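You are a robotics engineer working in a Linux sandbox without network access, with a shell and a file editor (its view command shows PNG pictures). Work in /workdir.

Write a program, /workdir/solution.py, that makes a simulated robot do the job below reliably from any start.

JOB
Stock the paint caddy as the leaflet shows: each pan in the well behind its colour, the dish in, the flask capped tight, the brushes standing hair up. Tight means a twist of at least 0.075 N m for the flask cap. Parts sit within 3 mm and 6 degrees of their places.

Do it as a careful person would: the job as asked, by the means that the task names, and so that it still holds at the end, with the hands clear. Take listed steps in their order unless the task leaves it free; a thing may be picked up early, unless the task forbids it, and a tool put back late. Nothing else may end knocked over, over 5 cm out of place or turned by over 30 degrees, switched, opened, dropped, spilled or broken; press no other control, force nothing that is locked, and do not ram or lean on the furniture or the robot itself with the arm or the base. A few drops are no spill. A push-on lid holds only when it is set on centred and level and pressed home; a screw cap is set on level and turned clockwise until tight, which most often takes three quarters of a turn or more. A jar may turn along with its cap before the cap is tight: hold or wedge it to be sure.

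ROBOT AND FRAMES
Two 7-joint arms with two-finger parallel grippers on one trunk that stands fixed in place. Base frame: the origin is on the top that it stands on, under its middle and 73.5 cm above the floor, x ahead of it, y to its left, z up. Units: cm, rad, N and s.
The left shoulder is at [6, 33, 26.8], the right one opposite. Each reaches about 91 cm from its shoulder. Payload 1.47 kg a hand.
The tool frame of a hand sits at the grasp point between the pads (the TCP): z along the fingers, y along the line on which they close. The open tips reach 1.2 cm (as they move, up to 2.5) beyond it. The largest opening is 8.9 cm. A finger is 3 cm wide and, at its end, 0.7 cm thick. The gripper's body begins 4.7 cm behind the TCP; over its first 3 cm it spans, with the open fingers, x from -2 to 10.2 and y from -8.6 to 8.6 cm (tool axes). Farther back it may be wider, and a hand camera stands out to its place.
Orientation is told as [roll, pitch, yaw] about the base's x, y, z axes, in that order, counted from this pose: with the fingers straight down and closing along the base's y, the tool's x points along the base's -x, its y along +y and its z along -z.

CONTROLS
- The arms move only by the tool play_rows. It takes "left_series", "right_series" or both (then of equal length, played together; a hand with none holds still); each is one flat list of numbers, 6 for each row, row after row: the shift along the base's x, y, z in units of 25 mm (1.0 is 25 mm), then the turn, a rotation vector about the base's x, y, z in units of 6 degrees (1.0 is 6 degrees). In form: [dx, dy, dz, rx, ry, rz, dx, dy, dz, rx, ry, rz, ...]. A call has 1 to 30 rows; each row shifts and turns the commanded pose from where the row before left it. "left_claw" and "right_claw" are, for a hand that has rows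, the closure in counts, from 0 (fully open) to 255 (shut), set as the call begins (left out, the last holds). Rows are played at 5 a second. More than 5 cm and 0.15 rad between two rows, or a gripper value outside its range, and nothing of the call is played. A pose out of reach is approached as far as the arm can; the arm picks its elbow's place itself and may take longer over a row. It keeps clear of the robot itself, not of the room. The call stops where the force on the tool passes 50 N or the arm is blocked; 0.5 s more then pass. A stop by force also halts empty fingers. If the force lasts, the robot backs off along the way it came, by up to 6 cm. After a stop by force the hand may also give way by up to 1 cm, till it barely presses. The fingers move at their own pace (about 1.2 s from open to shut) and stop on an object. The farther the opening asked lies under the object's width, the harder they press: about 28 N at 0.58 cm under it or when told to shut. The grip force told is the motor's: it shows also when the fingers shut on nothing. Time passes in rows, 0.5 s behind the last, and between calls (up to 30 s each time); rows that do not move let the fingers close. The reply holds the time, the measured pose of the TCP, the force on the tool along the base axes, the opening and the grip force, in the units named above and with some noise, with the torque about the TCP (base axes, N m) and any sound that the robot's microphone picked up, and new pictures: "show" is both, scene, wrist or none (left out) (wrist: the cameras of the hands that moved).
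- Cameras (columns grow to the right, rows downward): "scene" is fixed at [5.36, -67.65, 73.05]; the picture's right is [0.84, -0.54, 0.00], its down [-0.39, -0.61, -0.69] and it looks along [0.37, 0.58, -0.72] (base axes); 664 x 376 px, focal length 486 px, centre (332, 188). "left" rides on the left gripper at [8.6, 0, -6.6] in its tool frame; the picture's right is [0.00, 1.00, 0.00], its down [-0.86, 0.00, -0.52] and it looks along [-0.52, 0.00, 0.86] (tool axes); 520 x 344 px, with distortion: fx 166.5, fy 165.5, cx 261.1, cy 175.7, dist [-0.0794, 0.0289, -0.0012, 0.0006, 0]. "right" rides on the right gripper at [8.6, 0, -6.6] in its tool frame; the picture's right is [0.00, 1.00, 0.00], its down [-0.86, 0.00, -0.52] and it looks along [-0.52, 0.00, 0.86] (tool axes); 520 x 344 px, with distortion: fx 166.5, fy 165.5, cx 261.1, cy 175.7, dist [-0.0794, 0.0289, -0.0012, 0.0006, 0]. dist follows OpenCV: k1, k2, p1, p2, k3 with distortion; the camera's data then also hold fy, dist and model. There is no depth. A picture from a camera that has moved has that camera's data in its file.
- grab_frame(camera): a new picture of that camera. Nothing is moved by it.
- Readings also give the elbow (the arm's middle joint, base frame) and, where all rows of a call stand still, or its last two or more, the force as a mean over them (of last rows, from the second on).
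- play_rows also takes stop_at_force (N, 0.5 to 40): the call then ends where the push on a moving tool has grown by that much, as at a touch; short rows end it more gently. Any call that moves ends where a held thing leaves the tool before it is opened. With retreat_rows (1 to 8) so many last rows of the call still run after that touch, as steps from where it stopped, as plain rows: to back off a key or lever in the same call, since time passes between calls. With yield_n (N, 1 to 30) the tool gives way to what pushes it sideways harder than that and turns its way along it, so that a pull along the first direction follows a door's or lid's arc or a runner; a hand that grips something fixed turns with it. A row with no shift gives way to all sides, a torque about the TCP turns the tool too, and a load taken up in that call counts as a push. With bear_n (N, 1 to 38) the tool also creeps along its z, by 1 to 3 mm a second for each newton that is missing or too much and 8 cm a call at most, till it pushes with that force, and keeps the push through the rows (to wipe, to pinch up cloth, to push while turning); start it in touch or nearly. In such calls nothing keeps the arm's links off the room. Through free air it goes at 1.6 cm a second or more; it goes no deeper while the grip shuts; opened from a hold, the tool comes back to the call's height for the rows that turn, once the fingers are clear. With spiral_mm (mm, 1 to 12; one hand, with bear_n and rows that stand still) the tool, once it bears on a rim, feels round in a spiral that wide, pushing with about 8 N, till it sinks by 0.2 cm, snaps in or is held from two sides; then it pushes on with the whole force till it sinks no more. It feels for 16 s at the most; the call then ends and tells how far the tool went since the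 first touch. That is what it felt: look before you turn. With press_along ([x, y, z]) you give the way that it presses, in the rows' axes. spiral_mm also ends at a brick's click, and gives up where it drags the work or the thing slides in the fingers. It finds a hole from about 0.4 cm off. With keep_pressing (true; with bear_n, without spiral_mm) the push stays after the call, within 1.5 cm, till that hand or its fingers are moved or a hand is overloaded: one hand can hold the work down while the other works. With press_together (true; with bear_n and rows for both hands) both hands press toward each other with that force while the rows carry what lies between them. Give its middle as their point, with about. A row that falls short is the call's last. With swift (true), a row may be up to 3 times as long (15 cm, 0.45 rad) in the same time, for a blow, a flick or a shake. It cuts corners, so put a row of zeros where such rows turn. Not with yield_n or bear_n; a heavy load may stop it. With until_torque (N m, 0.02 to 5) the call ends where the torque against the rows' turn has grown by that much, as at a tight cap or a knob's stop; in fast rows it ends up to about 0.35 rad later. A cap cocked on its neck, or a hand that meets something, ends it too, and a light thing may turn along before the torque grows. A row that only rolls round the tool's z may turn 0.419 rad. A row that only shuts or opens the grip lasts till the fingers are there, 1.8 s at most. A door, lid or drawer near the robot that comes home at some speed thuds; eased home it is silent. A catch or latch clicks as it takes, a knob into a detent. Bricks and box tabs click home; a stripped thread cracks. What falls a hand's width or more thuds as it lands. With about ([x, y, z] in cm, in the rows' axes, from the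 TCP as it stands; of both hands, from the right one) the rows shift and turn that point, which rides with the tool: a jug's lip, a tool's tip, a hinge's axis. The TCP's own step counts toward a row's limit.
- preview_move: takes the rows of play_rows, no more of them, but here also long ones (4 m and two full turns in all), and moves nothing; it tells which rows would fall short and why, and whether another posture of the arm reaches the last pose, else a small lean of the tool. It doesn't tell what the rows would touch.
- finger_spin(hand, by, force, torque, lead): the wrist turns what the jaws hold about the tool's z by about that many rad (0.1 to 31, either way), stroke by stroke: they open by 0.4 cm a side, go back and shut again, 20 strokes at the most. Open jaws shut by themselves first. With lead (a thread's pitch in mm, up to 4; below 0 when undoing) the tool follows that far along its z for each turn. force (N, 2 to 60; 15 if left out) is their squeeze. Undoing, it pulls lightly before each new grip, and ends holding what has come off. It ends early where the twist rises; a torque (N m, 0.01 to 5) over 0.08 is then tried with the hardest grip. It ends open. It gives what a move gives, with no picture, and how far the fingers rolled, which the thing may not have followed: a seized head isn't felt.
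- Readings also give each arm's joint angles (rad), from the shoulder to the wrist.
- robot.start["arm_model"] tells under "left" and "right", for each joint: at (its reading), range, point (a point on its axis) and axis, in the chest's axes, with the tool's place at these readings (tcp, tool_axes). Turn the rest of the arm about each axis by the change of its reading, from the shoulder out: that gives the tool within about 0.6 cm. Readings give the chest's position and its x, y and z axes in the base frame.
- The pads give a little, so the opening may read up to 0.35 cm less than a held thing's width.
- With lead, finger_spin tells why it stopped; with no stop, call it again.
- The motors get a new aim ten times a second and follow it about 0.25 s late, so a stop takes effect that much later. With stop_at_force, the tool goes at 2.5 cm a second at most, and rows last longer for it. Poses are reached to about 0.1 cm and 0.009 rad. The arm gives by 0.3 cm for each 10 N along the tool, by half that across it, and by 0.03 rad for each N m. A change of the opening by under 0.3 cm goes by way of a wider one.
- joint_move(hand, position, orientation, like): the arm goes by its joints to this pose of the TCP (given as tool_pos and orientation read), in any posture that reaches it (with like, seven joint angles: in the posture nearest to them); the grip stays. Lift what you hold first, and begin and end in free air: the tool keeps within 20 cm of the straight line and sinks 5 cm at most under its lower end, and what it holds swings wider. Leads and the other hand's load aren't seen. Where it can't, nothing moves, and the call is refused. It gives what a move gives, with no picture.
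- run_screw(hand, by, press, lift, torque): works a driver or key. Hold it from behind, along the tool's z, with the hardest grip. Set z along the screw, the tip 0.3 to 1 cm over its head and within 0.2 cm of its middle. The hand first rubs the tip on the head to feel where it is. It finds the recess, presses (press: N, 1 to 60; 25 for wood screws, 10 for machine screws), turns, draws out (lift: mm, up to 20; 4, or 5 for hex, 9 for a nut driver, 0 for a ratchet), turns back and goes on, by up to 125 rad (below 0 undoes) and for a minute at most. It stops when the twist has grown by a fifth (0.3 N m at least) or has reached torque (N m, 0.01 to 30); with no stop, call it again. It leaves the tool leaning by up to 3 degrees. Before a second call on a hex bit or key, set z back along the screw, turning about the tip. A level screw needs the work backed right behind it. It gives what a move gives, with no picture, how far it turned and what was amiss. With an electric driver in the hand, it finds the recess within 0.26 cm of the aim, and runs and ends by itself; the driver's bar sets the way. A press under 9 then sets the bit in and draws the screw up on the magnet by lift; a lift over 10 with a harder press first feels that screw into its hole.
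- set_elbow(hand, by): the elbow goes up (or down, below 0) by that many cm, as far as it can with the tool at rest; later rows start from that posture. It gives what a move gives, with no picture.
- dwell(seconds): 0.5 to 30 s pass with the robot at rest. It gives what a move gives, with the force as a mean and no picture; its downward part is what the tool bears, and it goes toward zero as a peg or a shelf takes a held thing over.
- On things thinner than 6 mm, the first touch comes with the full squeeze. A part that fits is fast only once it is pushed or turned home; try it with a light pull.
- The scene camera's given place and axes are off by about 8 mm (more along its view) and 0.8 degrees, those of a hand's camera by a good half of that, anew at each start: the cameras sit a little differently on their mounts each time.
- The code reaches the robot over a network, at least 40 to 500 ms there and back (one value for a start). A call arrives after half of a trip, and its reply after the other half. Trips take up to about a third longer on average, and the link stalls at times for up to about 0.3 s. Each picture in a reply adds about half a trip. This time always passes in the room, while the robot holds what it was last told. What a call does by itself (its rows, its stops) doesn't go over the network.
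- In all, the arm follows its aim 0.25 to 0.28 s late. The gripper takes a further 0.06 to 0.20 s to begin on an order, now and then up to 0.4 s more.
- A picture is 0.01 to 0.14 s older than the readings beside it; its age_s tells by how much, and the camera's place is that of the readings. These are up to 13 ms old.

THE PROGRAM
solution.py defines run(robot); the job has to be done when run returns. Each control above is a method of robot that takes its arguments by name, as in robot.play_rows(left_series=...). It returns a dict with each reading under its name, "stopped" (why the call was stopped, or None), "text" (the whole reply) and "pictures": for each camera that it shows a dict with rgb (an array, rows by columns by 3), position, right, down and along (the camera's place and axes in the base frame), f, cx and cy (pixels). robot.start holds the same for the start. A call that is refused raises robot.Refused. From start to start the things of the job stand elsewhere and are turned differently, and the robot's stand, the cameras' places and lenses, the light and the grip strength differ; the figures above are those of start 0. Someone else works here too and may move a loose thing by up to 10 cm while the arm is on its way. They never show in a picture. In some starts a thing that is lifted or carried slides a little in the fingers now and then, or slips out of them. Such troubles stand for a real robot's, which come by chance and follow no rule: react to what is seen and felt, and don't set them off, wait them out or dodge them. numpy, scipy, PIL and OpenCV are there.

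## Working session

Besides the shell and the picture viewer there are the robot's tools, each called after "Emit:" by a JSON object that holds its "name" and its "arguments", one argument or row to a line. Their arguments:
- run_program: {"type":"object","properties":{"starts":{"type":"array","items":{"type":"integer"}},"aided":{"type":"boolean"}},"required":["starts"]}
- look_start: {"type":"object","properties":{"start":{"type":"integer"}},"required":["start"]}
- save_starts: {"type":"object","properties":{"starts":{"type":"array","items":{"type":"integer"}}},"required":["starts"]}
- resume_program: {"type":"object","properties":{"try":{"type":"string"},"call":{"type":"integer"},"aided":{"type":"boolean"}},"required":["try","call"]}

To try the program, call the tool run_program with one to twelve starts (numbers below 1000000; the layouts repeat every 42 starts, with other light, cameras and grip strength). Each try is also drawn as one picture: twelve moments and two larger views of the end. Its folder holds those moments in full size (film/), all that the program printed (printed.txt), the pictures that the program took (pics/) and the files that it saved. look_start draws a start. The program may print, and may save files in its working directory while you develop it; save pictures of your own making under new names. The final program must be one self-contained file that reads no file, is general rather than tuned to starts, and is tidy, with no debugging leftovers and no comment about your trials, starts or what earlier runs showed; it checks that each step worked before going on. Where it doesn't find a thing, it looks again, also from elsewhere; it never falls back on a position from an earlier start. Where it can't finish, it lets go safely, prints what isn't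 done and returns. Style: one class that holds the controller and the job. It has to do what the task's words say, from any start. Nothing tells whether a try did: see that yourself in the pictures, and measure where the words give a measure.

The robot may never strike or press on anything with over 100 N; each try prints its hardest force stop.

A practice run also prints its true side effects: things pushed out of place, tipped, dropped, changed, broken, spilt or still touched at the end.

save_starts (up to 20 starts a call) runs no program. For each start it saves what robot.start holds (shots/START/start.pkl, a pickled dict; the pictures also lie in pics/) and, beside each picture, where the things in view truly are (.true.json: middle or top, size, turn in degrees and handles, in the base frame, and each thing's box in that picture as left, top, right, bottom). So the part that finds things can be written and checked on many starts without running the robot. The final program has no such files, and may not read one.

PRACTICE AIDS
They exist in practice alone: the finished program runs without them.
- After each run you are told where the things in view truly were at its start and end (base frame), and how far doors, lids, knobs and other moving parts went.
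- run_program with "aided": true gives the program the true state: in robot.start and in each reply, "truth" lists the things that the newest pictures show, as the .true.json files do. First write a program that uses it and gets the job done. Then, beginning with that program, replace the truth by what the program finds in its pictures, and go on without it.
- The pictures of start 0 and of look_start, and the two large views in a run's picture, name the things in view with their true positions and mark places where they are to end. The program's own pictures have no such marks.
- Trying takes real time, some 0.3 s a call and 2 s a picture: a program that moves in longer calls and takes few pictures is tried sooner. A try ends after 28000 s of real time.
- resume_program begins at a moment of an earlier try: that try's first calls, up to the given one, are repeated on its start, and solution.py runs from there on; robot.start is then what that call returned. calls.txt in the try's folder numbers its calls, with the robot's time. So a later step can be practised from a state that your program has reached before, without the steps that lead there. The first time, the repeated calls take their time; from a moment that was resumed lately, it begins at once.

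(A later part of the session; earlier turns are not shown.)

```bash
cd /workdir && cat src/40_ctrl.py src/50_see.py src/60_plan.py src/70_handle.py src/99_run.py
```

```text
# ---------------------------------------------------------------- the controller and the job

class CaddyStocker:
    """The controller of both arms, and the job."""

    def __init__(self, robot):
        self.robot, self.readings = robot, robot.start
        chest = frame(robot.start["chest position"], np.transpose(robot.start["chest axes"]))
        self.arms = {hand: SimpleNamespace(
            chest=chest, base=apply(chest, model["point"][0])[:2], side=np.sign(model["axis"][0][2]),
            points=np.array(model["point"]), axes=model["axis"] / length(model["axis"])[:, None],
            angles=np.array(model["at"]), limits=np.array(model["range"]),
            tool=frame(model["tcp"], np.transpose(model["tool_axes"])),
            mount=np.zeros(6), aim=self.tool(hand), settled=1, load=None, hold=None)
            for hand, model in robot.start["arm_model"].items()}
        self.things, self.caddy, self.leaflets = list_things(), None, []
        self.table_points, self.unreachable = [], []

    # ------------------------------------------------------------ moving

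    def tool(self, hand):
        roll, pitch, yaw = self.readings[hand + "_orientation"]
        return frame(self.readings[hand + "_tool_pos"], turn(yaw, pitch, roll) @ FINGERS_DOWN)

    def opening(self, hand):
        return self.readings[hand + "_gripper_width"]

    def stance(self, hand):
        return stance_of(self.arms[hand].aim)

    def polar(self, hand, stance):
        """A stance counted about the arm's base."""
        offset = stance[:2] - self.arms[hand].base
        return np.r_[length(offset), heading(offset), stance[2:4], (stance[4] - heading(offset)) % (2 * np.pi)]

    def from_polar(self, hand, polar):
        radius, bearing, z, pitch, yaw = polar
        return np.r_[self.arms[hand].base + radius * turn(bearing)[:2, 0], z, pitch, bearing + yaw]

    def rows(self, hand, stances):
        """The rows that take the commanded pose through these stances, as one flat list."""
        poses = [self.arms[hand].aim] + [tool_frame(stance) for stance in stances]
        return [float(value) for before, after in zip(poses, poses[1:]) for value in np.r_[
            (after - before)[:3, 3] / 2.5, np.degrees(spin_of(after[:3, :3] @ before[:3, :3].T)) / 6]]

    def take_reply(self, hand, reply, aim=None):
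        """Note the readings and follow the commanded pose, which restarts at the tool after a call cut short."""
        self.readings, arm = reply, self.arms[hand]
        tool, whole = self.tool(hand), aim is not None and not reply["stopped"]
        if whole:
            shift, spin = (tool - aim)[:3, 3], spin_of(tool[:3, :3] @ aim[:3, :3].T)
            whole = length(shift) < 0.5 and length(spin) < 0.03
        arm.settled = min(arm.settled + 1, 5) if whole else 1
        arm.aim = frame(aim[:3, 3] + shift / arm.settled, spun(spin / arm.settled) @ aim[:3, :3]) if whole else tool
        return whole

    def move(self, hand, stances, opening=None, step=3.0, **options):
        """Move straight through the stances; tells whether the hand got to the last one."""
        way = subdivide([self.stance(hand), *stances], step, 0.13)
        if opening is not None:
            options[hand + "_claw"] = int(np.clip(round((FULL_OPENING - opening) / OPENING_PER_COUNT), 0, 255))
        for first in range(0, len(way), 24):
            part = way[first:first + 24]
            reply = self.robot.play_rows(**{hand + "_series": self.rows(hand, part)}, **options)
            if not self.take_reply(hand, reply, tool_frame(part[-1])):
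                return False
        return True

    def grip(self, hand, opening):
        claw = int(np.clip(round((FULL_OPENING - opening) / OPENING_PER_COUNT), 0, 255))
        self.readings = self.robot.play_rows(**{hand + "_series": [0.0] * 12, hand + "_claw": claw})

    def holding(self, hand, width):
        return max(width - 0.45, width / 3) < self.opening(hand) < width + 0.25

    def obstacles(self, without=None):
        """Shapes and poses of all that is known to be in the way; the caddy may be all but touched from above."""
        fixed = [(COLUMN, frame((*arm.base, 0))) for arm in self.arms.values()] + [(POLE, frame((2, 0, 0)))]
        caddy = [] if self.caddy is None else [(CADDY, self.caddy @ frame((0, 0, -0.2)))]
        return (fixed + caddy + [(LEAFLET, pose) for pose in self.leaflets]
                + [(thing.shape, thing.pose) for thing in self.things if thing.pose is not None and thing is not without])

    def gap(self, pose, shape, without=None):
        """How much room a shape has at a pose."""
        corners = apply(pose, shape.corners)
        gap = corners[:, 2].min() + 0.2
        for other, other_pose in self.obstacles(without):
            bounds = apply(other_pose, other.corners)
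            if (bounds.min(0) < corners.max(0) + 3).all() and (corners.min(0) < bounds.max(0) + 3).all() and gap > 0:
                gap = min(gap, gap_between(shape, pose, other, other_pose))
        return gap

    def way_up(self, hand, stance, height):
        """The way from a stance up to a height and out to where the elbow can stand upright, and that posture."""
        rise = max(height - stance[2], 0)
        top = backed(stance, rise / np.cos(stance[3])) if abs(stance[3]) < 0.7 else raised(stance, rise)
        polar = self.polar(hand, top)
        for radius in np.arange(max(polar[0], 24), max(polar[0], 40) + 1, 2):
            gate = self.from_polar(hand, np.r_[radius, polar[1:]])
            angles = upright_posture(self.arms[hand], gate)
            if angles is not None:
                return [top, gate], angles
        return [top], None

    def swing_is_clear(self, hand, angles):
        """Whether the hand and its load have room while the joints turn to these angles."""
        arm, now = self.arms[hand], np.array(self.readings[hand + "_joint angles"])
        shapes = [(np.eye(4), hand_shape(round(self.opening(hand), 1)))] + ([(arm.hold, arm.load.shape)] if arm.load else [])
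        return all(self.gap(arm_chain(arm, now + share * (angles - now))[0] @ hold, shape) > 1.2
                   for share in np.linspace(0.1, 0.9, 13) for hold, shape in shapes)

    def travel(self, hand, target, opening=None):
        """Go up, across by the joints with the elbow upright, and down to the target."""
        for height in TRANSIT_HEIGHTS[hand] + np.arange(0, 19, 3):
            self.move(hand, self.way_up(hand, self.stance(hand), height)[0], opening)
            way, angles = self.way_up(hand, target, height)
            if angles is None:
                return False
            if self.swing_is_clear(hand, angles):
                break
        gate = way.pop()
        try:
            reply = self.robot.joint_move(hand=hand, position=gate[:3].tolist(), like=angles.tolist(),
                                          orientation=[0.0, float(gate[3]), float(wrap(gate[4]))])
        except self.robot.Refused:
            return False
        self.arms[hand].settled = 5
        if not self.take_reply(hand, reply, tool_frame(gate)) and reply["stopped"]:
            return False
        return length(gate - target) < 0.01 or self.move(hand, [*way, target])

    def park(self, hand):
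        return self.travel(hand, self.from_polar(hand, PARKS[hand]), FULL_OPENING)

    def reaches(self, hand, stance):
        """Whether the arm gets to a stance: by its model with the elbow upright, else by the robot's preview."""
        if any(other == hand and length((stance - failed)[:3]) < 3 and length(wrap((stance - failed)[3:])) < 0.1
               for other, failed in self.unreachable):
            return False
        way, angles = self.way_up(hand, stance, TRANSIT_HEIGHTS[hand])
        if angles is None:
            return False
        if upright_posture(self.arms[hand], stance) is not None:
            return True
        if self.polar(hand, stance)[0] > 32:
            return False
        out = self.way_up(hand, self.stance(hand), TRANSIT_HEIGHTS[hand])[0]
        across = np.linspace(self.polar(hand, out[-1]), self.polar(hand, way[-1]), 7)[1:-1]
        rows = self.rows(hand, [*out, *(self.from_polar(hand, polar) for polar in across), *way[::-1], stance])
        return "every row is in reach" in self.robot.preview_move(**{hand + "_series": rows})["text"]

    # ------------------------------------------------------------ seeing

    def look(self, hand):
        picture = self.robot.grab_frame(camera=hand)["pictures"][hand]
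        return make_view(picture, self.arms[hand].mount, self.opening(hand))

    def look_from(self, hand, polars):
        views = []
        for polar in polars:
            self.travel(hand, self.from_polar(hand, polar), FULL_OPENING)
            views.append(self.look(hand))
        return views

    def screens(self, without=None):
        """The hulls of the caddy and of the things, which may hide one another."""
        return placed_hulls(CADDY, self.caddy) + [
            hull for thing in self.things if thing.pose is not None and thing is not without
            for hull in placed_hulls(thing.shape, thing.pose)]

    def caddy_views(self, hand, lift=0.0):
        """Views of the caddy from four sides, at two slants."""
        radius, bearing = self.polar(hand, np.r_[self.caddy[:3, 3], 0, 0])[:2]
        polars = []
        for outward, across, z, pitch, yaw in ((3, -6, 14, 0, 4.8), (0, 0, 13, 0, 3.3), (1, 6, 12, 0.4, 1.7), (5, 0, 12, 0.45, 0.7)):
            reach = np.clip(radius + outward, 28, 52)
            polars.append((reach, bearing + across / reach, z + lift, pitch, yaw))
        return self.look_from(hand, polars)

    def calibrate(self, hand):
        """Fit the hand's camera and the caddy to the caddy's marks; returns the views, or None if they do not agree."""
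        views, caddy, mount = self.caddy_views(hand), self.caddy, np.zeros(6)
        for reach in (1.3, 0.6, 0.3):
            caddy, mount, agreeing = fit_caddy(views, caddy, reach, mount)
        if agreeing < 24:
            return None
        self.caddy, self.arms[hand].mount = caddy, mount
        return views

    def move_caddy(self, pose):
        for thing in self.things:
            if thing.done:
                thing.pose = pose @ inverse(self.caddy) @ thing.pose
        self.caddy = pose

    def track_caddy(self, view, screens):
        """Follow the caddy by its marks; tells whether it is still about where it was."""
        for reach in (0.4, 1.2):
            caddy, _, agreeing = fit_caddy([view], self.caddy, reach, screens=screens)
            if agreeing >= 3:
                self.move_caddy(caddy)
                return True
        return shape_score([view], CADDY, self.caddy, screens[1:])[0] > 0.25

    def find_things(self, views, things):
        """Place those of the things that the views show lying about."""
        ground, allowed = np.dstack([MAP_X, MAP_Y, 0 * MAP_X + 0.5]), np.ones(MAP_X.shape, bool)
        for shape, pose in self.obstacles()[:4 + len(self.leaflets)]:
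            (normals, offsets), = placed_hulls(shape, pose)
            allowed &= (ground @ normals.T - offsets).max(2) > 0
        for _, group in itertools.groupby(things, lambda thing: id(thing.shape)):
            group = list(group)
            found = identify(views, group, REST_HEIGHT if group[0].kind == "brush" else 0, allowed, self.caddy)
            for thing in group:
                thing.pose = found.get(thing.name)
                if thing.pose is not None:
                    self.table_points.append(thing.pose[:2, 3])

    def survey(self):
        """Find the caddy, calibrate both cameras on it and find the rest."""
        self.park("left")
        views = self.look_from("right", SURVEYS["right"])
        self.caddy = spot_caddy(views)
        close = self.calibrate("right")
        for view in views:
            remount(view, self.arms["right"].mount)
        self.leaflets = find_leaflets(views + close)
        self.park("right")
        views += close + self.calibrate("left") + self.look_from("left", SURVEYS["left"])
        self.park("left")
        self.leaflets = find_leaflets(views)
        self.find_things(views, self.things)

    def search(self, thing, attempt):
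        """Look over the table again for all that is not stocked yet."""
        hand = "right"
        views = self.look_from(hand, SURVEYS[hand])
        self.find_things(views, [other for other in self.things if not other.done and other.kind != "brush"])

    def find_again(self, view, thing):
        """The thing's pose in a view from close by, or None if it is no longer about where it was."""
        screens = self.screens(thing)
        shifts = np.array([(x, y, 0) for x in np.arange(-0.5, 0.6, 0.1) for y in np.arange(-0.5, 0.6, 0.1)])
        pose = refine([view], thing, scan_shape([view], thing.shape, [thing.pose], shifts, screens), screens)
        score = shape_score([view], thing.shape, pose, screens)[0]
        return pose if score > 0.27 and colour_miss([view], thing, pose, screens) < 0.5 else None

    def measure_hold(self, view, thing, hold):
        """Where the thing now sits between the jaws, in which it can slide and pivot."""
        def pose_of(values):
            return view.tool @ nudged(hold, thing.middle, np.array([values[0], 0, values[1], 0, values[2], 0]))

        pose = fit_shape([view], thing.shape, pose_of, (0.3, 0.3, 0.15))
        if length(apply(pose, thing.shape.corners) - apply(view.tool @ hold, thing.shape.corners)).max() < 0.3:
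            pose = fit_shape([view], thing.shape, pose_of, (0.03, 0.01, 0.003))
        return inverse(view.tool) @ pose

    def misplacement(self, views, thing, goal):
        """The thing's pose near a goal, and how far any corner of it is from where it should be."""
        screens = self.screens(thing)
        pose = refine(views, thing, goal, screens, rise=0.15, lean=0.05)
        if shape_score(views, thing.shape, pose, screens)[0] < 0.25:
            return None, np.inf
        return pose, length(apply(pose, thing.shape.corners) - apply(goal, thing.shape.corners)).max()

    # ------------------------------------------------------------ planning

    def grasps(self, thing, anyhow):
        """Ways to take hold of a thing as it lies; anyhow adds those that only do for shifting a pan."""
        middle, own_yaw = apply(thing.pose, thing.middle), heading(thing.pose[:3, 0])
        floor = apply(thing.pose, thing.shape.corners)[:, 2].min()

        def grasp(cost, point, pitch, yaw, width, lead, twist=0.0):
            stance = grasp_stance(point, pitch, yaw + twist, width, lead)
            hold = inverse(tool_frame(stance)) @ nudged(thing.pose, thing.middle, np.array([0, 0, 0, 0, 0, twist]))
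            return [SimpleNamespace(cost=cost + extra, stance=stance, hold=hold, width=width,
                                    opening=round(width + room + 2.8 * abs(twist), 1))
                    for room, extra in ((1.4, 0), (0.8, 0.3))]

        if thing.kind == "brush":
            yaw = heading(-thing.pose[:3, 2])
            return [way for pitch, along in itertools.product((-0.5, -0.35, -0.15), (6.5, 5.5)) for way in grasp(
                4 * (0.5 + pitch) + 0.3 * (6.5 - along), np.r_[apply(thing.pose, (0, 0, along))[:2], max(middle[2] - 0.95, 0.12)],
                pitch, yaw, thing.width, 1.5 * pitch)]
        pitches = (0, 0.3, -0.3, 0.45, -0.45, 0.6, -0.6)
        if anyhow:
            sides = [(quarter * np.pi / 2, 2.0 if quarter % 2 else 3.2, twist)
                     for quarter in range(4) for twist in ((0, 0.3, -0.3, 0.6, -0.6) if quarter % 2 else (0,))]
            return [way for pitch in pitches for yaw, width, twist in sides for way in grasp(
                2 * abs(pitch) + 2 * abs(twist), np.r_[middle[:2], floor + 0.25], pitch, own_yaw + yaw, width, 0, twist)]
        return [way for pitch in pitches[:1 if thing.kind == "cap" else None]
                for yaw in own_yaw + np.arange(0, 6.28, 2 * np.pi / min(thing.turns, 12))
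                for way in grasp(4 * abs(pitch), np.r_[middle[:2], floor + thing.tips], pitch, yaw, thing.width, 2 * pitch)]

    def strain(self, hand, stance, opening, thing):
        """A cost for standing there: cramped room and a wrist turned far count; infinite if it will not do."""
        gap, (_, _, _, pitch, yaw) = self.gap(tool_frame(stance), hand_shape(opening), thing), self.polar(hand, stance)
        if gap < 0.25:
            return np.inf
        return 1.5 * max(0.7 - gap, 0) + 0.03 * abs(yaw - np.pi) ** 2

    def settings(self, hand, thing, hold, width, goal, turns):
        """The stances, best first and with their costs, that bring a held thing to a goal."""
        ways = []
        for yaw in np.arange(turns) * 2 * np.pi / turns:
            stance = stance_of(goal @ frame(axes=turn(yaw)) @ inverse(hold))
            ways.append((self.strain(hand, stance, round(width + 1.0, 1), thing), stance))
        return sorted((way for way in ways if np.isfinite(way[0])), key=lambda way: way[0])

    def plan(self, thing, goal, turns, anyhow=False):
        """The hand and grasp with which a thing can best be both picked up and brought to a goal, or None."""
        ways, settings, verdicts = [], {}, {}
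        for hand in HANDS:
            for grasp in self.grasps(thing, anyhow):
                cost = grasp.cost + self.strain(hand, grasp.stance, grasp.opening, thing)
                cost += 3.0 * (hand != ("left" if thing.kind == "brush" else "right"))
                if np.isfinite(cost):
                    ways.append((cost, hand, grasp))

        def reaches(hand, stance):
            key = (hand, *np.round(tool_frame(stance), 1).ravel())
            if key not in verdicts:
                verdicts[key] = self.reaches(hand, stance)
            return verdicts[key]

        best = (np.inf, None)
        for cost, hand, grasp in sorted(ways, key=lambda way: way[0]):
            if cost < best[0] - 0.4 and reaches(hand, grasp.stance):
                for extra, stance in self.settings(hand, thing, grasp.hold, grasp.width, goal, turns):
                    if cost + extra < best[0] and reaches(hand, stance):
                        best = (cost + extra, (hand, grasp))
        return best[1]

    def free_spot(self):
        """A pose on the table, among the places where things stood, with the most room for a hand."""
        area = cv2.convexHull(np.float32(self.table_points))
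        spots = [np.array([x, y]) for x in np.arange(16, 46, 1.5) for y in np.arange(-70, 20, 1.5)
                 if cv2.pointPolygonTest(area, (x, y), False) > 0]
        edges = np.vstack([apply(pose, shape.points)[:, :2] for shape, pose in self.obstacles()])

        def merit(spot):
            radius = length(spot - self.arms["right"].base)
            inside = (abs(apply(inverse(self.caddy), np.r_[spot, 0])[:2]) < (13.5, 7.5)).all()
            return min(length(edges - spot).min(), 6) - 0.5 * max(24 - radius, 0) - 0.02 * radius - 99 * inside

        return frame((*max(spots, key=merit), 0))

    # ------------------------------------------------------------ handling

    def pick(self, hand, thing, grasp):
        """Look at the thing from close by, then take hold of it; tells whether it is held."""
        arm = self.arms[hand]
        if not self.travel(hand, backed(grasp.stance, 3.5), grasp.opening):
            self.unreachable.append((hand, grasp.stance))
            return False
        before, thing.pose = thing.pose, self.find_again(self.look(hand), thing)
        if thing.pose is None:
            return False
        stance = stance_of(thing.pose @ inverse(before) @ tool_frame(grasp.stance))
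        if not self.move(hand, [backed(stance, 2.5), stance], stop_at_force=6):
            if not self.readings["stopped"] or "force" not in self.readings["stopped"]:
                self.unreachable.append((hand, grasp.stance))
            if length(self.tool(hand)[:3, 3] - stance[:3]) > 0.3:
                self.move(hand, [backed(self.stance(hand), 3.5)])
                return False
        self.grip(hand, 0)
        if not self.holding(hand, grasp.width):
            self.grip(hand, grasp.opening)
            self.move(hand, [backed(self.stance(hand), 3.5)])
            thing.pose = None
            return False
        short = apply(inverse(self.tool(hand)), stance[:3]) * (1, 0, 1)
        arm.load, arm.hold, arm.width, thing.pose = thing, frame(short) @ grasp.hold, grasp.width, None
        return True

    def lower(self, hand, stance, depth):
        """Lower the load to a stance through a rim that is depth above it, feeling for the way in if need be."""
        self.move(hand, [raised(stance, depth + 0.4)])
        self.move(hand, [raised(stance, -0.3)], step=0.25, stop_at_force=3)
        if depth and self.tool(hand)[2, 3] > stance[2] + 0.3:
            self.take_reply(hand, self.robot.play_rows(**{hand + "_series": [0.0] * 12}, bear_n=8, spiral_mm=4,
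                                                       press_along=[0, 0, -1]))
        return self.tool(hand)[2, 3] < stance[2] + max(0.4, depth / 2)

    def let_go(self, hand):
        arm = self.arms[hand]
        arm.load.pose, arm.load = self.tool(hand) @ arm.hold, None
        self.grip(hand, arm.width + 1.0)
        self.move(hand, [backed(self.stance(hand), 3.5)])

    def put(self, hand, spot=None):
        """Bring the load into its seat, or to a spot on the table, and keep hold of it; tells whether it is there."""
        arm = self.arms[hand]
        thing, stance = arm.load, None
        depth, turns = (thing.rim - thing.seat[2, 3], thing.turns) if spot is None else (0, 12)

        def settings():
            goal = self.caddy @ thing.seat if spot is None else spot
            return [stance for _, stance in self.settings(hand, thing, arm.hold, arm.width, goal, turns)]

        for _ in range(5):
            if stance is None:
                stance = next((way for way in settings() if self.reaches(hand, way)), None)
                if stance is None:
                    return False
                arrived = self.travel(hand, raised(stance, depth + 1.5))
            else:
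                arrived = self.move(hand, [raised(self.stance(hand), stance[2] + depth + 1.5 - self.stance(hand)[2]),
                                           raised(stance, depth + 1.5)])
            if not self.holding(hand, arm.width):
                arm.load = None
                return False
            if not arrived:
                self.unreachable.append((hand, stance))
                stance = None
                continue
            view = self.look(hand)
            arm.hold = self.measure_hold(view, thing, arm.hold)
            if spot is None and not self.track_caddy(view, self.screens() + placed_hulls(thing.shape, view.tool @ arm.hold)):
                return False
            stance = min(settings(), key=lambda way: abs(wrap(way[4] - stance[4])), default=None)
            if stance is None or abs(wrap(stance[4] - self.stance(hand)[4])) > 0.5:
                stance = None
            elif self.lower(hand, stance, depth):
                return True
        return False

    def tighten(self, hand):
        """Screw the held cap down until it takes the twist."""
        for _ in range(2):
            reply = self.robot.finger_spin(hand=hand, by=24.0, torque=0.12, lead=2.8)
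            self.take_reply(hand, reply)
            if reply["stopped"]:
                return True
        return False

    def stock(self, thing):
        """Bring one thing to its seat, trying again after what goes wrong on the way."""
        for attempt in range(8):
            if thing.pose is None:
                self.search(thing, attempt)
                if thing.pose is None:
                    continue
            spot, way = None, self.plan(thing, self.caddy @ thing.seat, thing.turns)
            if way is None and thing.kind == "pan":
                spot = self.free_spot()
                way = self.plan(thing, spot, 12, anyhow=True)
            if way is None:
                return False
            hand = way[0]
            for other in HANDS:
                if other != hand and length(self.stance(other)[:3] - self.from_polar(other, PARKS[other])[:3]) > 2:
                    self.park(other)
            if not self.pick(hand, thing, way[1]):
                continue
            seated = self.put(hand, spot) and spot is None
            if self.arms[hand].load is None:
                continue
            if seated and thing.kind == "cap":
                self.tighten(hand)
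                thing.seat = thing.seat @ frame((0, 0, -0.85))
            self.let_go(hand)
            if seated:
                view = self.look(hand)
                self.track_caddy(view, self.screens())
                turned = wrap(heading(thing.pose[:3, 0]) - heading(self.caddy[:3, 0]), 2 * np.pi / thing.turns)
                goal = slid(self.caddy @ thing.seat, (0, 0, heading(thing.pose[:3, 0]) - heading(self.caddy[:3, 0]) - turned))
                pose, off = self.misplacement([view], thing, goal)
                thing.pose, thing.done = goal, True
                return True
        return False

    def work(self):
        self.survey()
        for thing in self.things:
            if not self.stock(thing):
                print(f"Not done: the {thing.name} is not in its place.")
        for hand in HANDS:
            self.park(hand)


def run(robot):
    CaddyStocker(robot).work()
```

```bash
cd /workdir && cat tmp/rec.py tmp/dbg.py tmp/v.py tmp/off.py; ls runs; ls runs/015_start0 | head -20
```

```text
class _Rec:
    """development only: records every call"""
    def __init__(s,r):
        import pickle; s.pk=pickle; s.n=0; s.truth=None; s.refused=None; s.last=None
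        s.r=r; s.start=r.start; s.Refused=r.Refused; s.f=open('log.pkl','wb'); s.pk.dump(('start',{},r.start),s.f)
    def __getattr__(s,n):
        def call(**k):
            s.refused=None
            try: o=getattr(s.r,n)(**k)
            except s.Refused as e: s.refused=str(e); print('   REFUSED',n,e); raise
            s.n+=1; s.last=(n,k); s.pk.dump((n,k,o),s.f); s.f.flush()
            if o.get('sound') or 'microphone' in o.get('text','') or 'heard' in o.get('text',''): print('   SOUND',s.n,[l for l in o['text'].split('\n') if 'sound' in l or 'heard' in l or 'microph' in l])
            if o.get('stopped') and not any(w in o['stopped'] for w in ('as much as was asked','sank and bears','twist at the wrist')): print('   STOP',s.n,n,o['stopped'])
            if n=='grab_frame': s.truth=o.get('truth')
            return o
        return call


def run(robot):
    import pickle,traceback,time
    np.set_printoptions(suppress=True,precision=2,linewidth=250)
    robot=_Rec(robot); c=CaddyStocker(robot); ev=open('ev.pkl','wb'); last={}
    def P(*a): print('[%d %.0fs]'%(robot.n,c.readings['t']),*a)
    def pp(p): return None if p is None else (p[:3,3],round(float(np.degrees(heading(p[:,0]))),1),'tilt',round(float(np.degrees(np.arccos(min(1,p[2,2])))),1))
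    def tr(name):
        T=robot.truth or []; key=name.replace(' pan',' paint pan')
        return [(t['centre'],t['yaw'],t['tilt']) for t in T if t['name'].endswith(key)]
    def hook(name,fn):
        old=getattr(c,name)
        def new(*a,**k):
            t=time.process_time(); r=old(*a,**k); last['dt']=time.process_time()-t
            try: fn(r,*a,**k)
            except Exception: traceback.print_exc()
            return r
        setattr(c,name,new)
    def dump(*a): pickle.dump((robot.n,)+a,ev); ev.flush()
    hook('calibrate',lambda r,h:(P('calib',h,r is not None,pp(c.caddy),c.arms[h].mount.round(3).tolist()),dump('calib',h,c.caddy,c.arms[h].mount)))
    hook('find_things',lambda r,v,th,*a,**k:(P('found; missing',[t.name for t in th if t.pose is None],'leaflets',[pp(p)[:2] for p in c.leaflets],'dt %.1f'%last['dt']),dump('things',{t.name:t.pose for t in c.things},c.leaflets)))
    hook('plan',lambda r,t,*a,**k:P('PLAN',t.name,k,None if r is None else (r[0],c.polar(r[0],r[1].stance),r[1].opening),'dt %.1f'%last['dt']))
    hook('travel',lambda r,h,t,*a:None if r else P('  travel FAILED',h,t,c.stance(h),c.readings['stopped'],robot.refused))
    def fa(r,v,t):
        p=t.pose if r is None else r; sc=c.screens(t)
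        P('  again',t.name,'ok' if r is not None else 'LOST',apply(p,t.middle),'d',(p-t.pose)[:2,3],'sc %.2f miss %.2f'%(shape_score([v],t.shape,p,sc)[0],colour_miss([v],t,p,sc)),tr(t.name)); dump('again',t.name,t.pose,r)
    hook('find_again',fa)
    hook('pick',lambda r,h,t,g:P('  pick',r,'w',c.opening(h),'' if r else c.readings['stopped']))
    def mh(r,v,t,h0):
        d=apply(r,t.middle)-apply(h0,t.middle); a=spin_of(r[:3,:3]@h0[:3,:3].T)[1]
        P('  hold d',d[[0,2]],'%.1f deg'%np.degrees(a),'sc %.2f'%shape_score([v],t.shape,v.tool@r)[0],apply(v.tool@r,t.middle),tr(t.name)); dump('hold',t.name,h0,r)
    hook('measure_hold',mh)
    hook('track_caddy',lambda r,*a:(P('  caddy',r,pp(c.caddy)[:2]) if not r or length((c.caddy-last.get('cad',c.caddy))[:2,3])>.08 else None,last.update(cad=c.caddy)))
    hook('lower',lambda r,h,s,d:P('  lower',r,'err',c.tool(h)[:3,3]-s[:3],'pitch %.2f'%s[3],'spiral' if 'spiral_mm' in robot.last[1] else '',(c.readings['stopped'] or '')[32:90]))
    hook('put',lambda r,h,*a:None if r else P('  put FAILED w',c.opening(h),c.readings['stopped']))
    def mp(r,v,t,g):
        P('  placed',t.name,'off %.2f'%r[1],None if r[0] is None else (apply(r[0],t.middle)-apply(g,t.middle),'sc %.2f'%shape_score(v,t.shape,r[0],c.screens(t))[0]),'goal',apply(g,t.middle),tr(t.name)); dump('placed',t.name,g,r)
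    hook('misplacement',mp)
    hook('tighten',lambda r,h:P('  tighten',r,c.readings['stopped'],c.readings.get('fingers rolled'),c.readings.get('strokes'),c.tool(h)[:3,3]))
    try: c.work()
    except Exception: traceback.print_exc(); P('CRASH')
    P('END', 'done',sum(t.done for t in c.things)); print((' '*99+'\n')*16)
import sys; sys.path.insert(0,'/workdir/tmp')
from off import *
def getrun(r,s):
    L,d=loadrun(r,s); E=[]
    f=open(d+'/ev.pkl','rb')
    while True:
        try: E.append(pickle.load(f))
        except Exception: break
    mounts={'left':np.zeros(6),'right':np.zeros(6)}
    for e in E:
        if e[1]=='calib': mounts[e[2]]=e[4]
    return L,E,views_of(L,mounts),mounts
def full(v,k=1,items=()):
    im=np.clip(v.rgb,0,255).astype(np.uint8)[:,:,::-1].copy()
    if k!=1: im=cv2.resize(im,None,fx=k,fy=k,interpolation=cv2.INTER_CUBIC)
    for shape,pose in items:
        pts,_,_=visible_edges(v,shape,pose)
        for u in (project(v,apply(pose,pts))+.5)*k-.5: cv2.circle(im,tuple(np.round(u).astype(int).tolist()),1,(0,255,0),-1)
    im=im[::-1,::-1].copy(); cv2.putText(im,str(v.n),(3,14),0,.5,(0,255,255)); return im
def texts(L,a,b):
    for i in range(a,b+1):
        n,k,o=L[i]; kk={x:(y if not isinstance(y,list) or len(y)<8 else len(y)//6) for x,y in k.items()}
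        h='left' if any('left' in str(x) for x in list(k.keys())+[k.get('hand',''),k.get('camera','')]) else 'right'
        print(i,n,kk,*( [o['t'],o[h+'_tool_pos'],'F',o[h+'_wrist_force'],'M',o[h+'_moment'],'w',o[h+'_gripper_width'],o[h+'_grip_force'],o['stopped'],o.get('sound','')] if h+'_tool_pos' in o else []))
if __name__=='__main__':
    r,s=sys.argv[1],sys.argv[2]; L,E,V,m=getrun(r,s)
    a,b=map(int,sys.argv[3:5]); texts(L,a,b)
    ims=[full(v) for v in V if a<=v.n<=b]
    if ims: mont(ims,min(3,len(ims)))
import sys,pickle,glob,json; sys.path.insert(0,'/workdir/tmp')
from sol_core import *
np.set_printoptions(suppress=True,precision=3,linewidth=200)
def load(run):
    f=open(glob.glob(f'/workdir/runs/{run}*')[0]+'/log.pkl','rb'); L=[]
    while True:
        try: L.append(pickle.load(f))
        except Exception: return L
def views_of(L,mounts=None):
    V=[]; rd=L[0][2]
    for i,(n,k,o) in enumerate(L):
        if 'left_tool_pos' in o: rd=o
        if n=='grab_frame':
            h=k['camera']; v=make_view(o['pictures'][h],np.zeros(6) if mounts is None else mounts[h],rd[h+'_gripper_width']); v.hand=h; v.n=i; v.truth=o.get('truth'); v.w=rd[h+'_gripper_width']; V.append(v)
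    return V
def crop(v,P,items=(),size=(90,70),k=5,gain=None):
    c=project(v,np.array(P,float)); c=np.round(c)
    im=cv2.getRectSubPix(v.rgb,size,tuple(c)); im=cv2.resize(im,None,fx=k,fy=k,interpolation=cv2.INTER_CUBIC)
    im=np.clip(im*(gain or 1),0,255).astype(np.uint8)[:,:,::-1].copy()
    for shape,pose in items:
        pts,_,_=visible_edges(v,shape,pose)
        for u in (project(v,apply(pose,pts))-c+(np.array(size)-1)/2+.5)*k-.5: cv2.circle(im,tuple(np.round(u).astype(int).tolist()),1,(0,255,0),-1)
    im=im[::-1,::-1].copy(); cv2.putText(im,str(v.n),(3,14),0,.5,(0,255,255)); return im
def mont(ims,cols,out='/workdir/tmp/a.png'):
    ims=list(ims)
    while len(ims)%cols: ims.append(ims[0]*0)
    cv2.imwrite(out,np.vstack([np.hstack(ims[i:i+cols]) for i in range(0,len(ims),cols)]))
def sc(items,mk):
    t=[]
    for v,pose in items:
        p,n,_=visible_edges(v,mk,pose); a,b=edge_strength(v,project(v,apply(pose,p)),n); t.append(a/(a+.15))
    return np.concatenate(t).mean()
def fitd(groups,mk,d0,s=.05,n=900,z=0):
    "groups: [(views,(x,y,yaw))]"
    k=len(groups)*3
    def poses(x): return [frame((x[3*i],x[3*i+1],z),turn(x[3*i+2])) for i in range(len(groups))]
    def f(x): return -sc([(v,P) for (vs,_),P in zip(groups,poses(x)) for v in vs],mk(*x[k:]))
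    x=np.r_[np.concatenate([g[1] for g in groups]),d0]; best=f(x); rng=np.random.default_rng(0)
    for it in range(n):
        y=x.copy(); i=rng.integers(len(x),size=2); y[i]+=rng.normal(size=2)*s*(1-it/n/1.1)*np.where((i%3==2)&(i<k),.3,1); v=f(y)
        if v<best: best,x=v,y
    print(x,best); return mk(*x[k:]),poses(x)
def truth(s):
    T={}
    for f in sorted(glob.glob(f'/workdir/shots/{s%42}/pics/*.true.json')):
        d=json.load(open(f)); d=d if isinstance(d,list) else d.get('things',d)
        for t in d: T[t['name']]=t
    return T
def loadrun(r,s):
    d=f'/workdir/runs/{r}_start{s}'; L=load(f'{r}_start{s}/'[:-1]+'') if 0 else None
    f=open(d+'/log.pkl','rb'); L=[]
    while True:
        try: L.append(pickle.load(f))
        except Exception: break
    return L,d
002_start1
005_start0
006_start0
007_start5
008_start5
009_start5
010_start0
011_start12
011_start19
011_start2
011_start23
011_start27
011_start5
012_start2
013_start2
014_start2
015_start0
015_start12
015_start19
015_start23
015_start5
015_start7
calls.txt
ev.pkl
film
film.png
log.pkl
pics
printed.txt
solution.py
```

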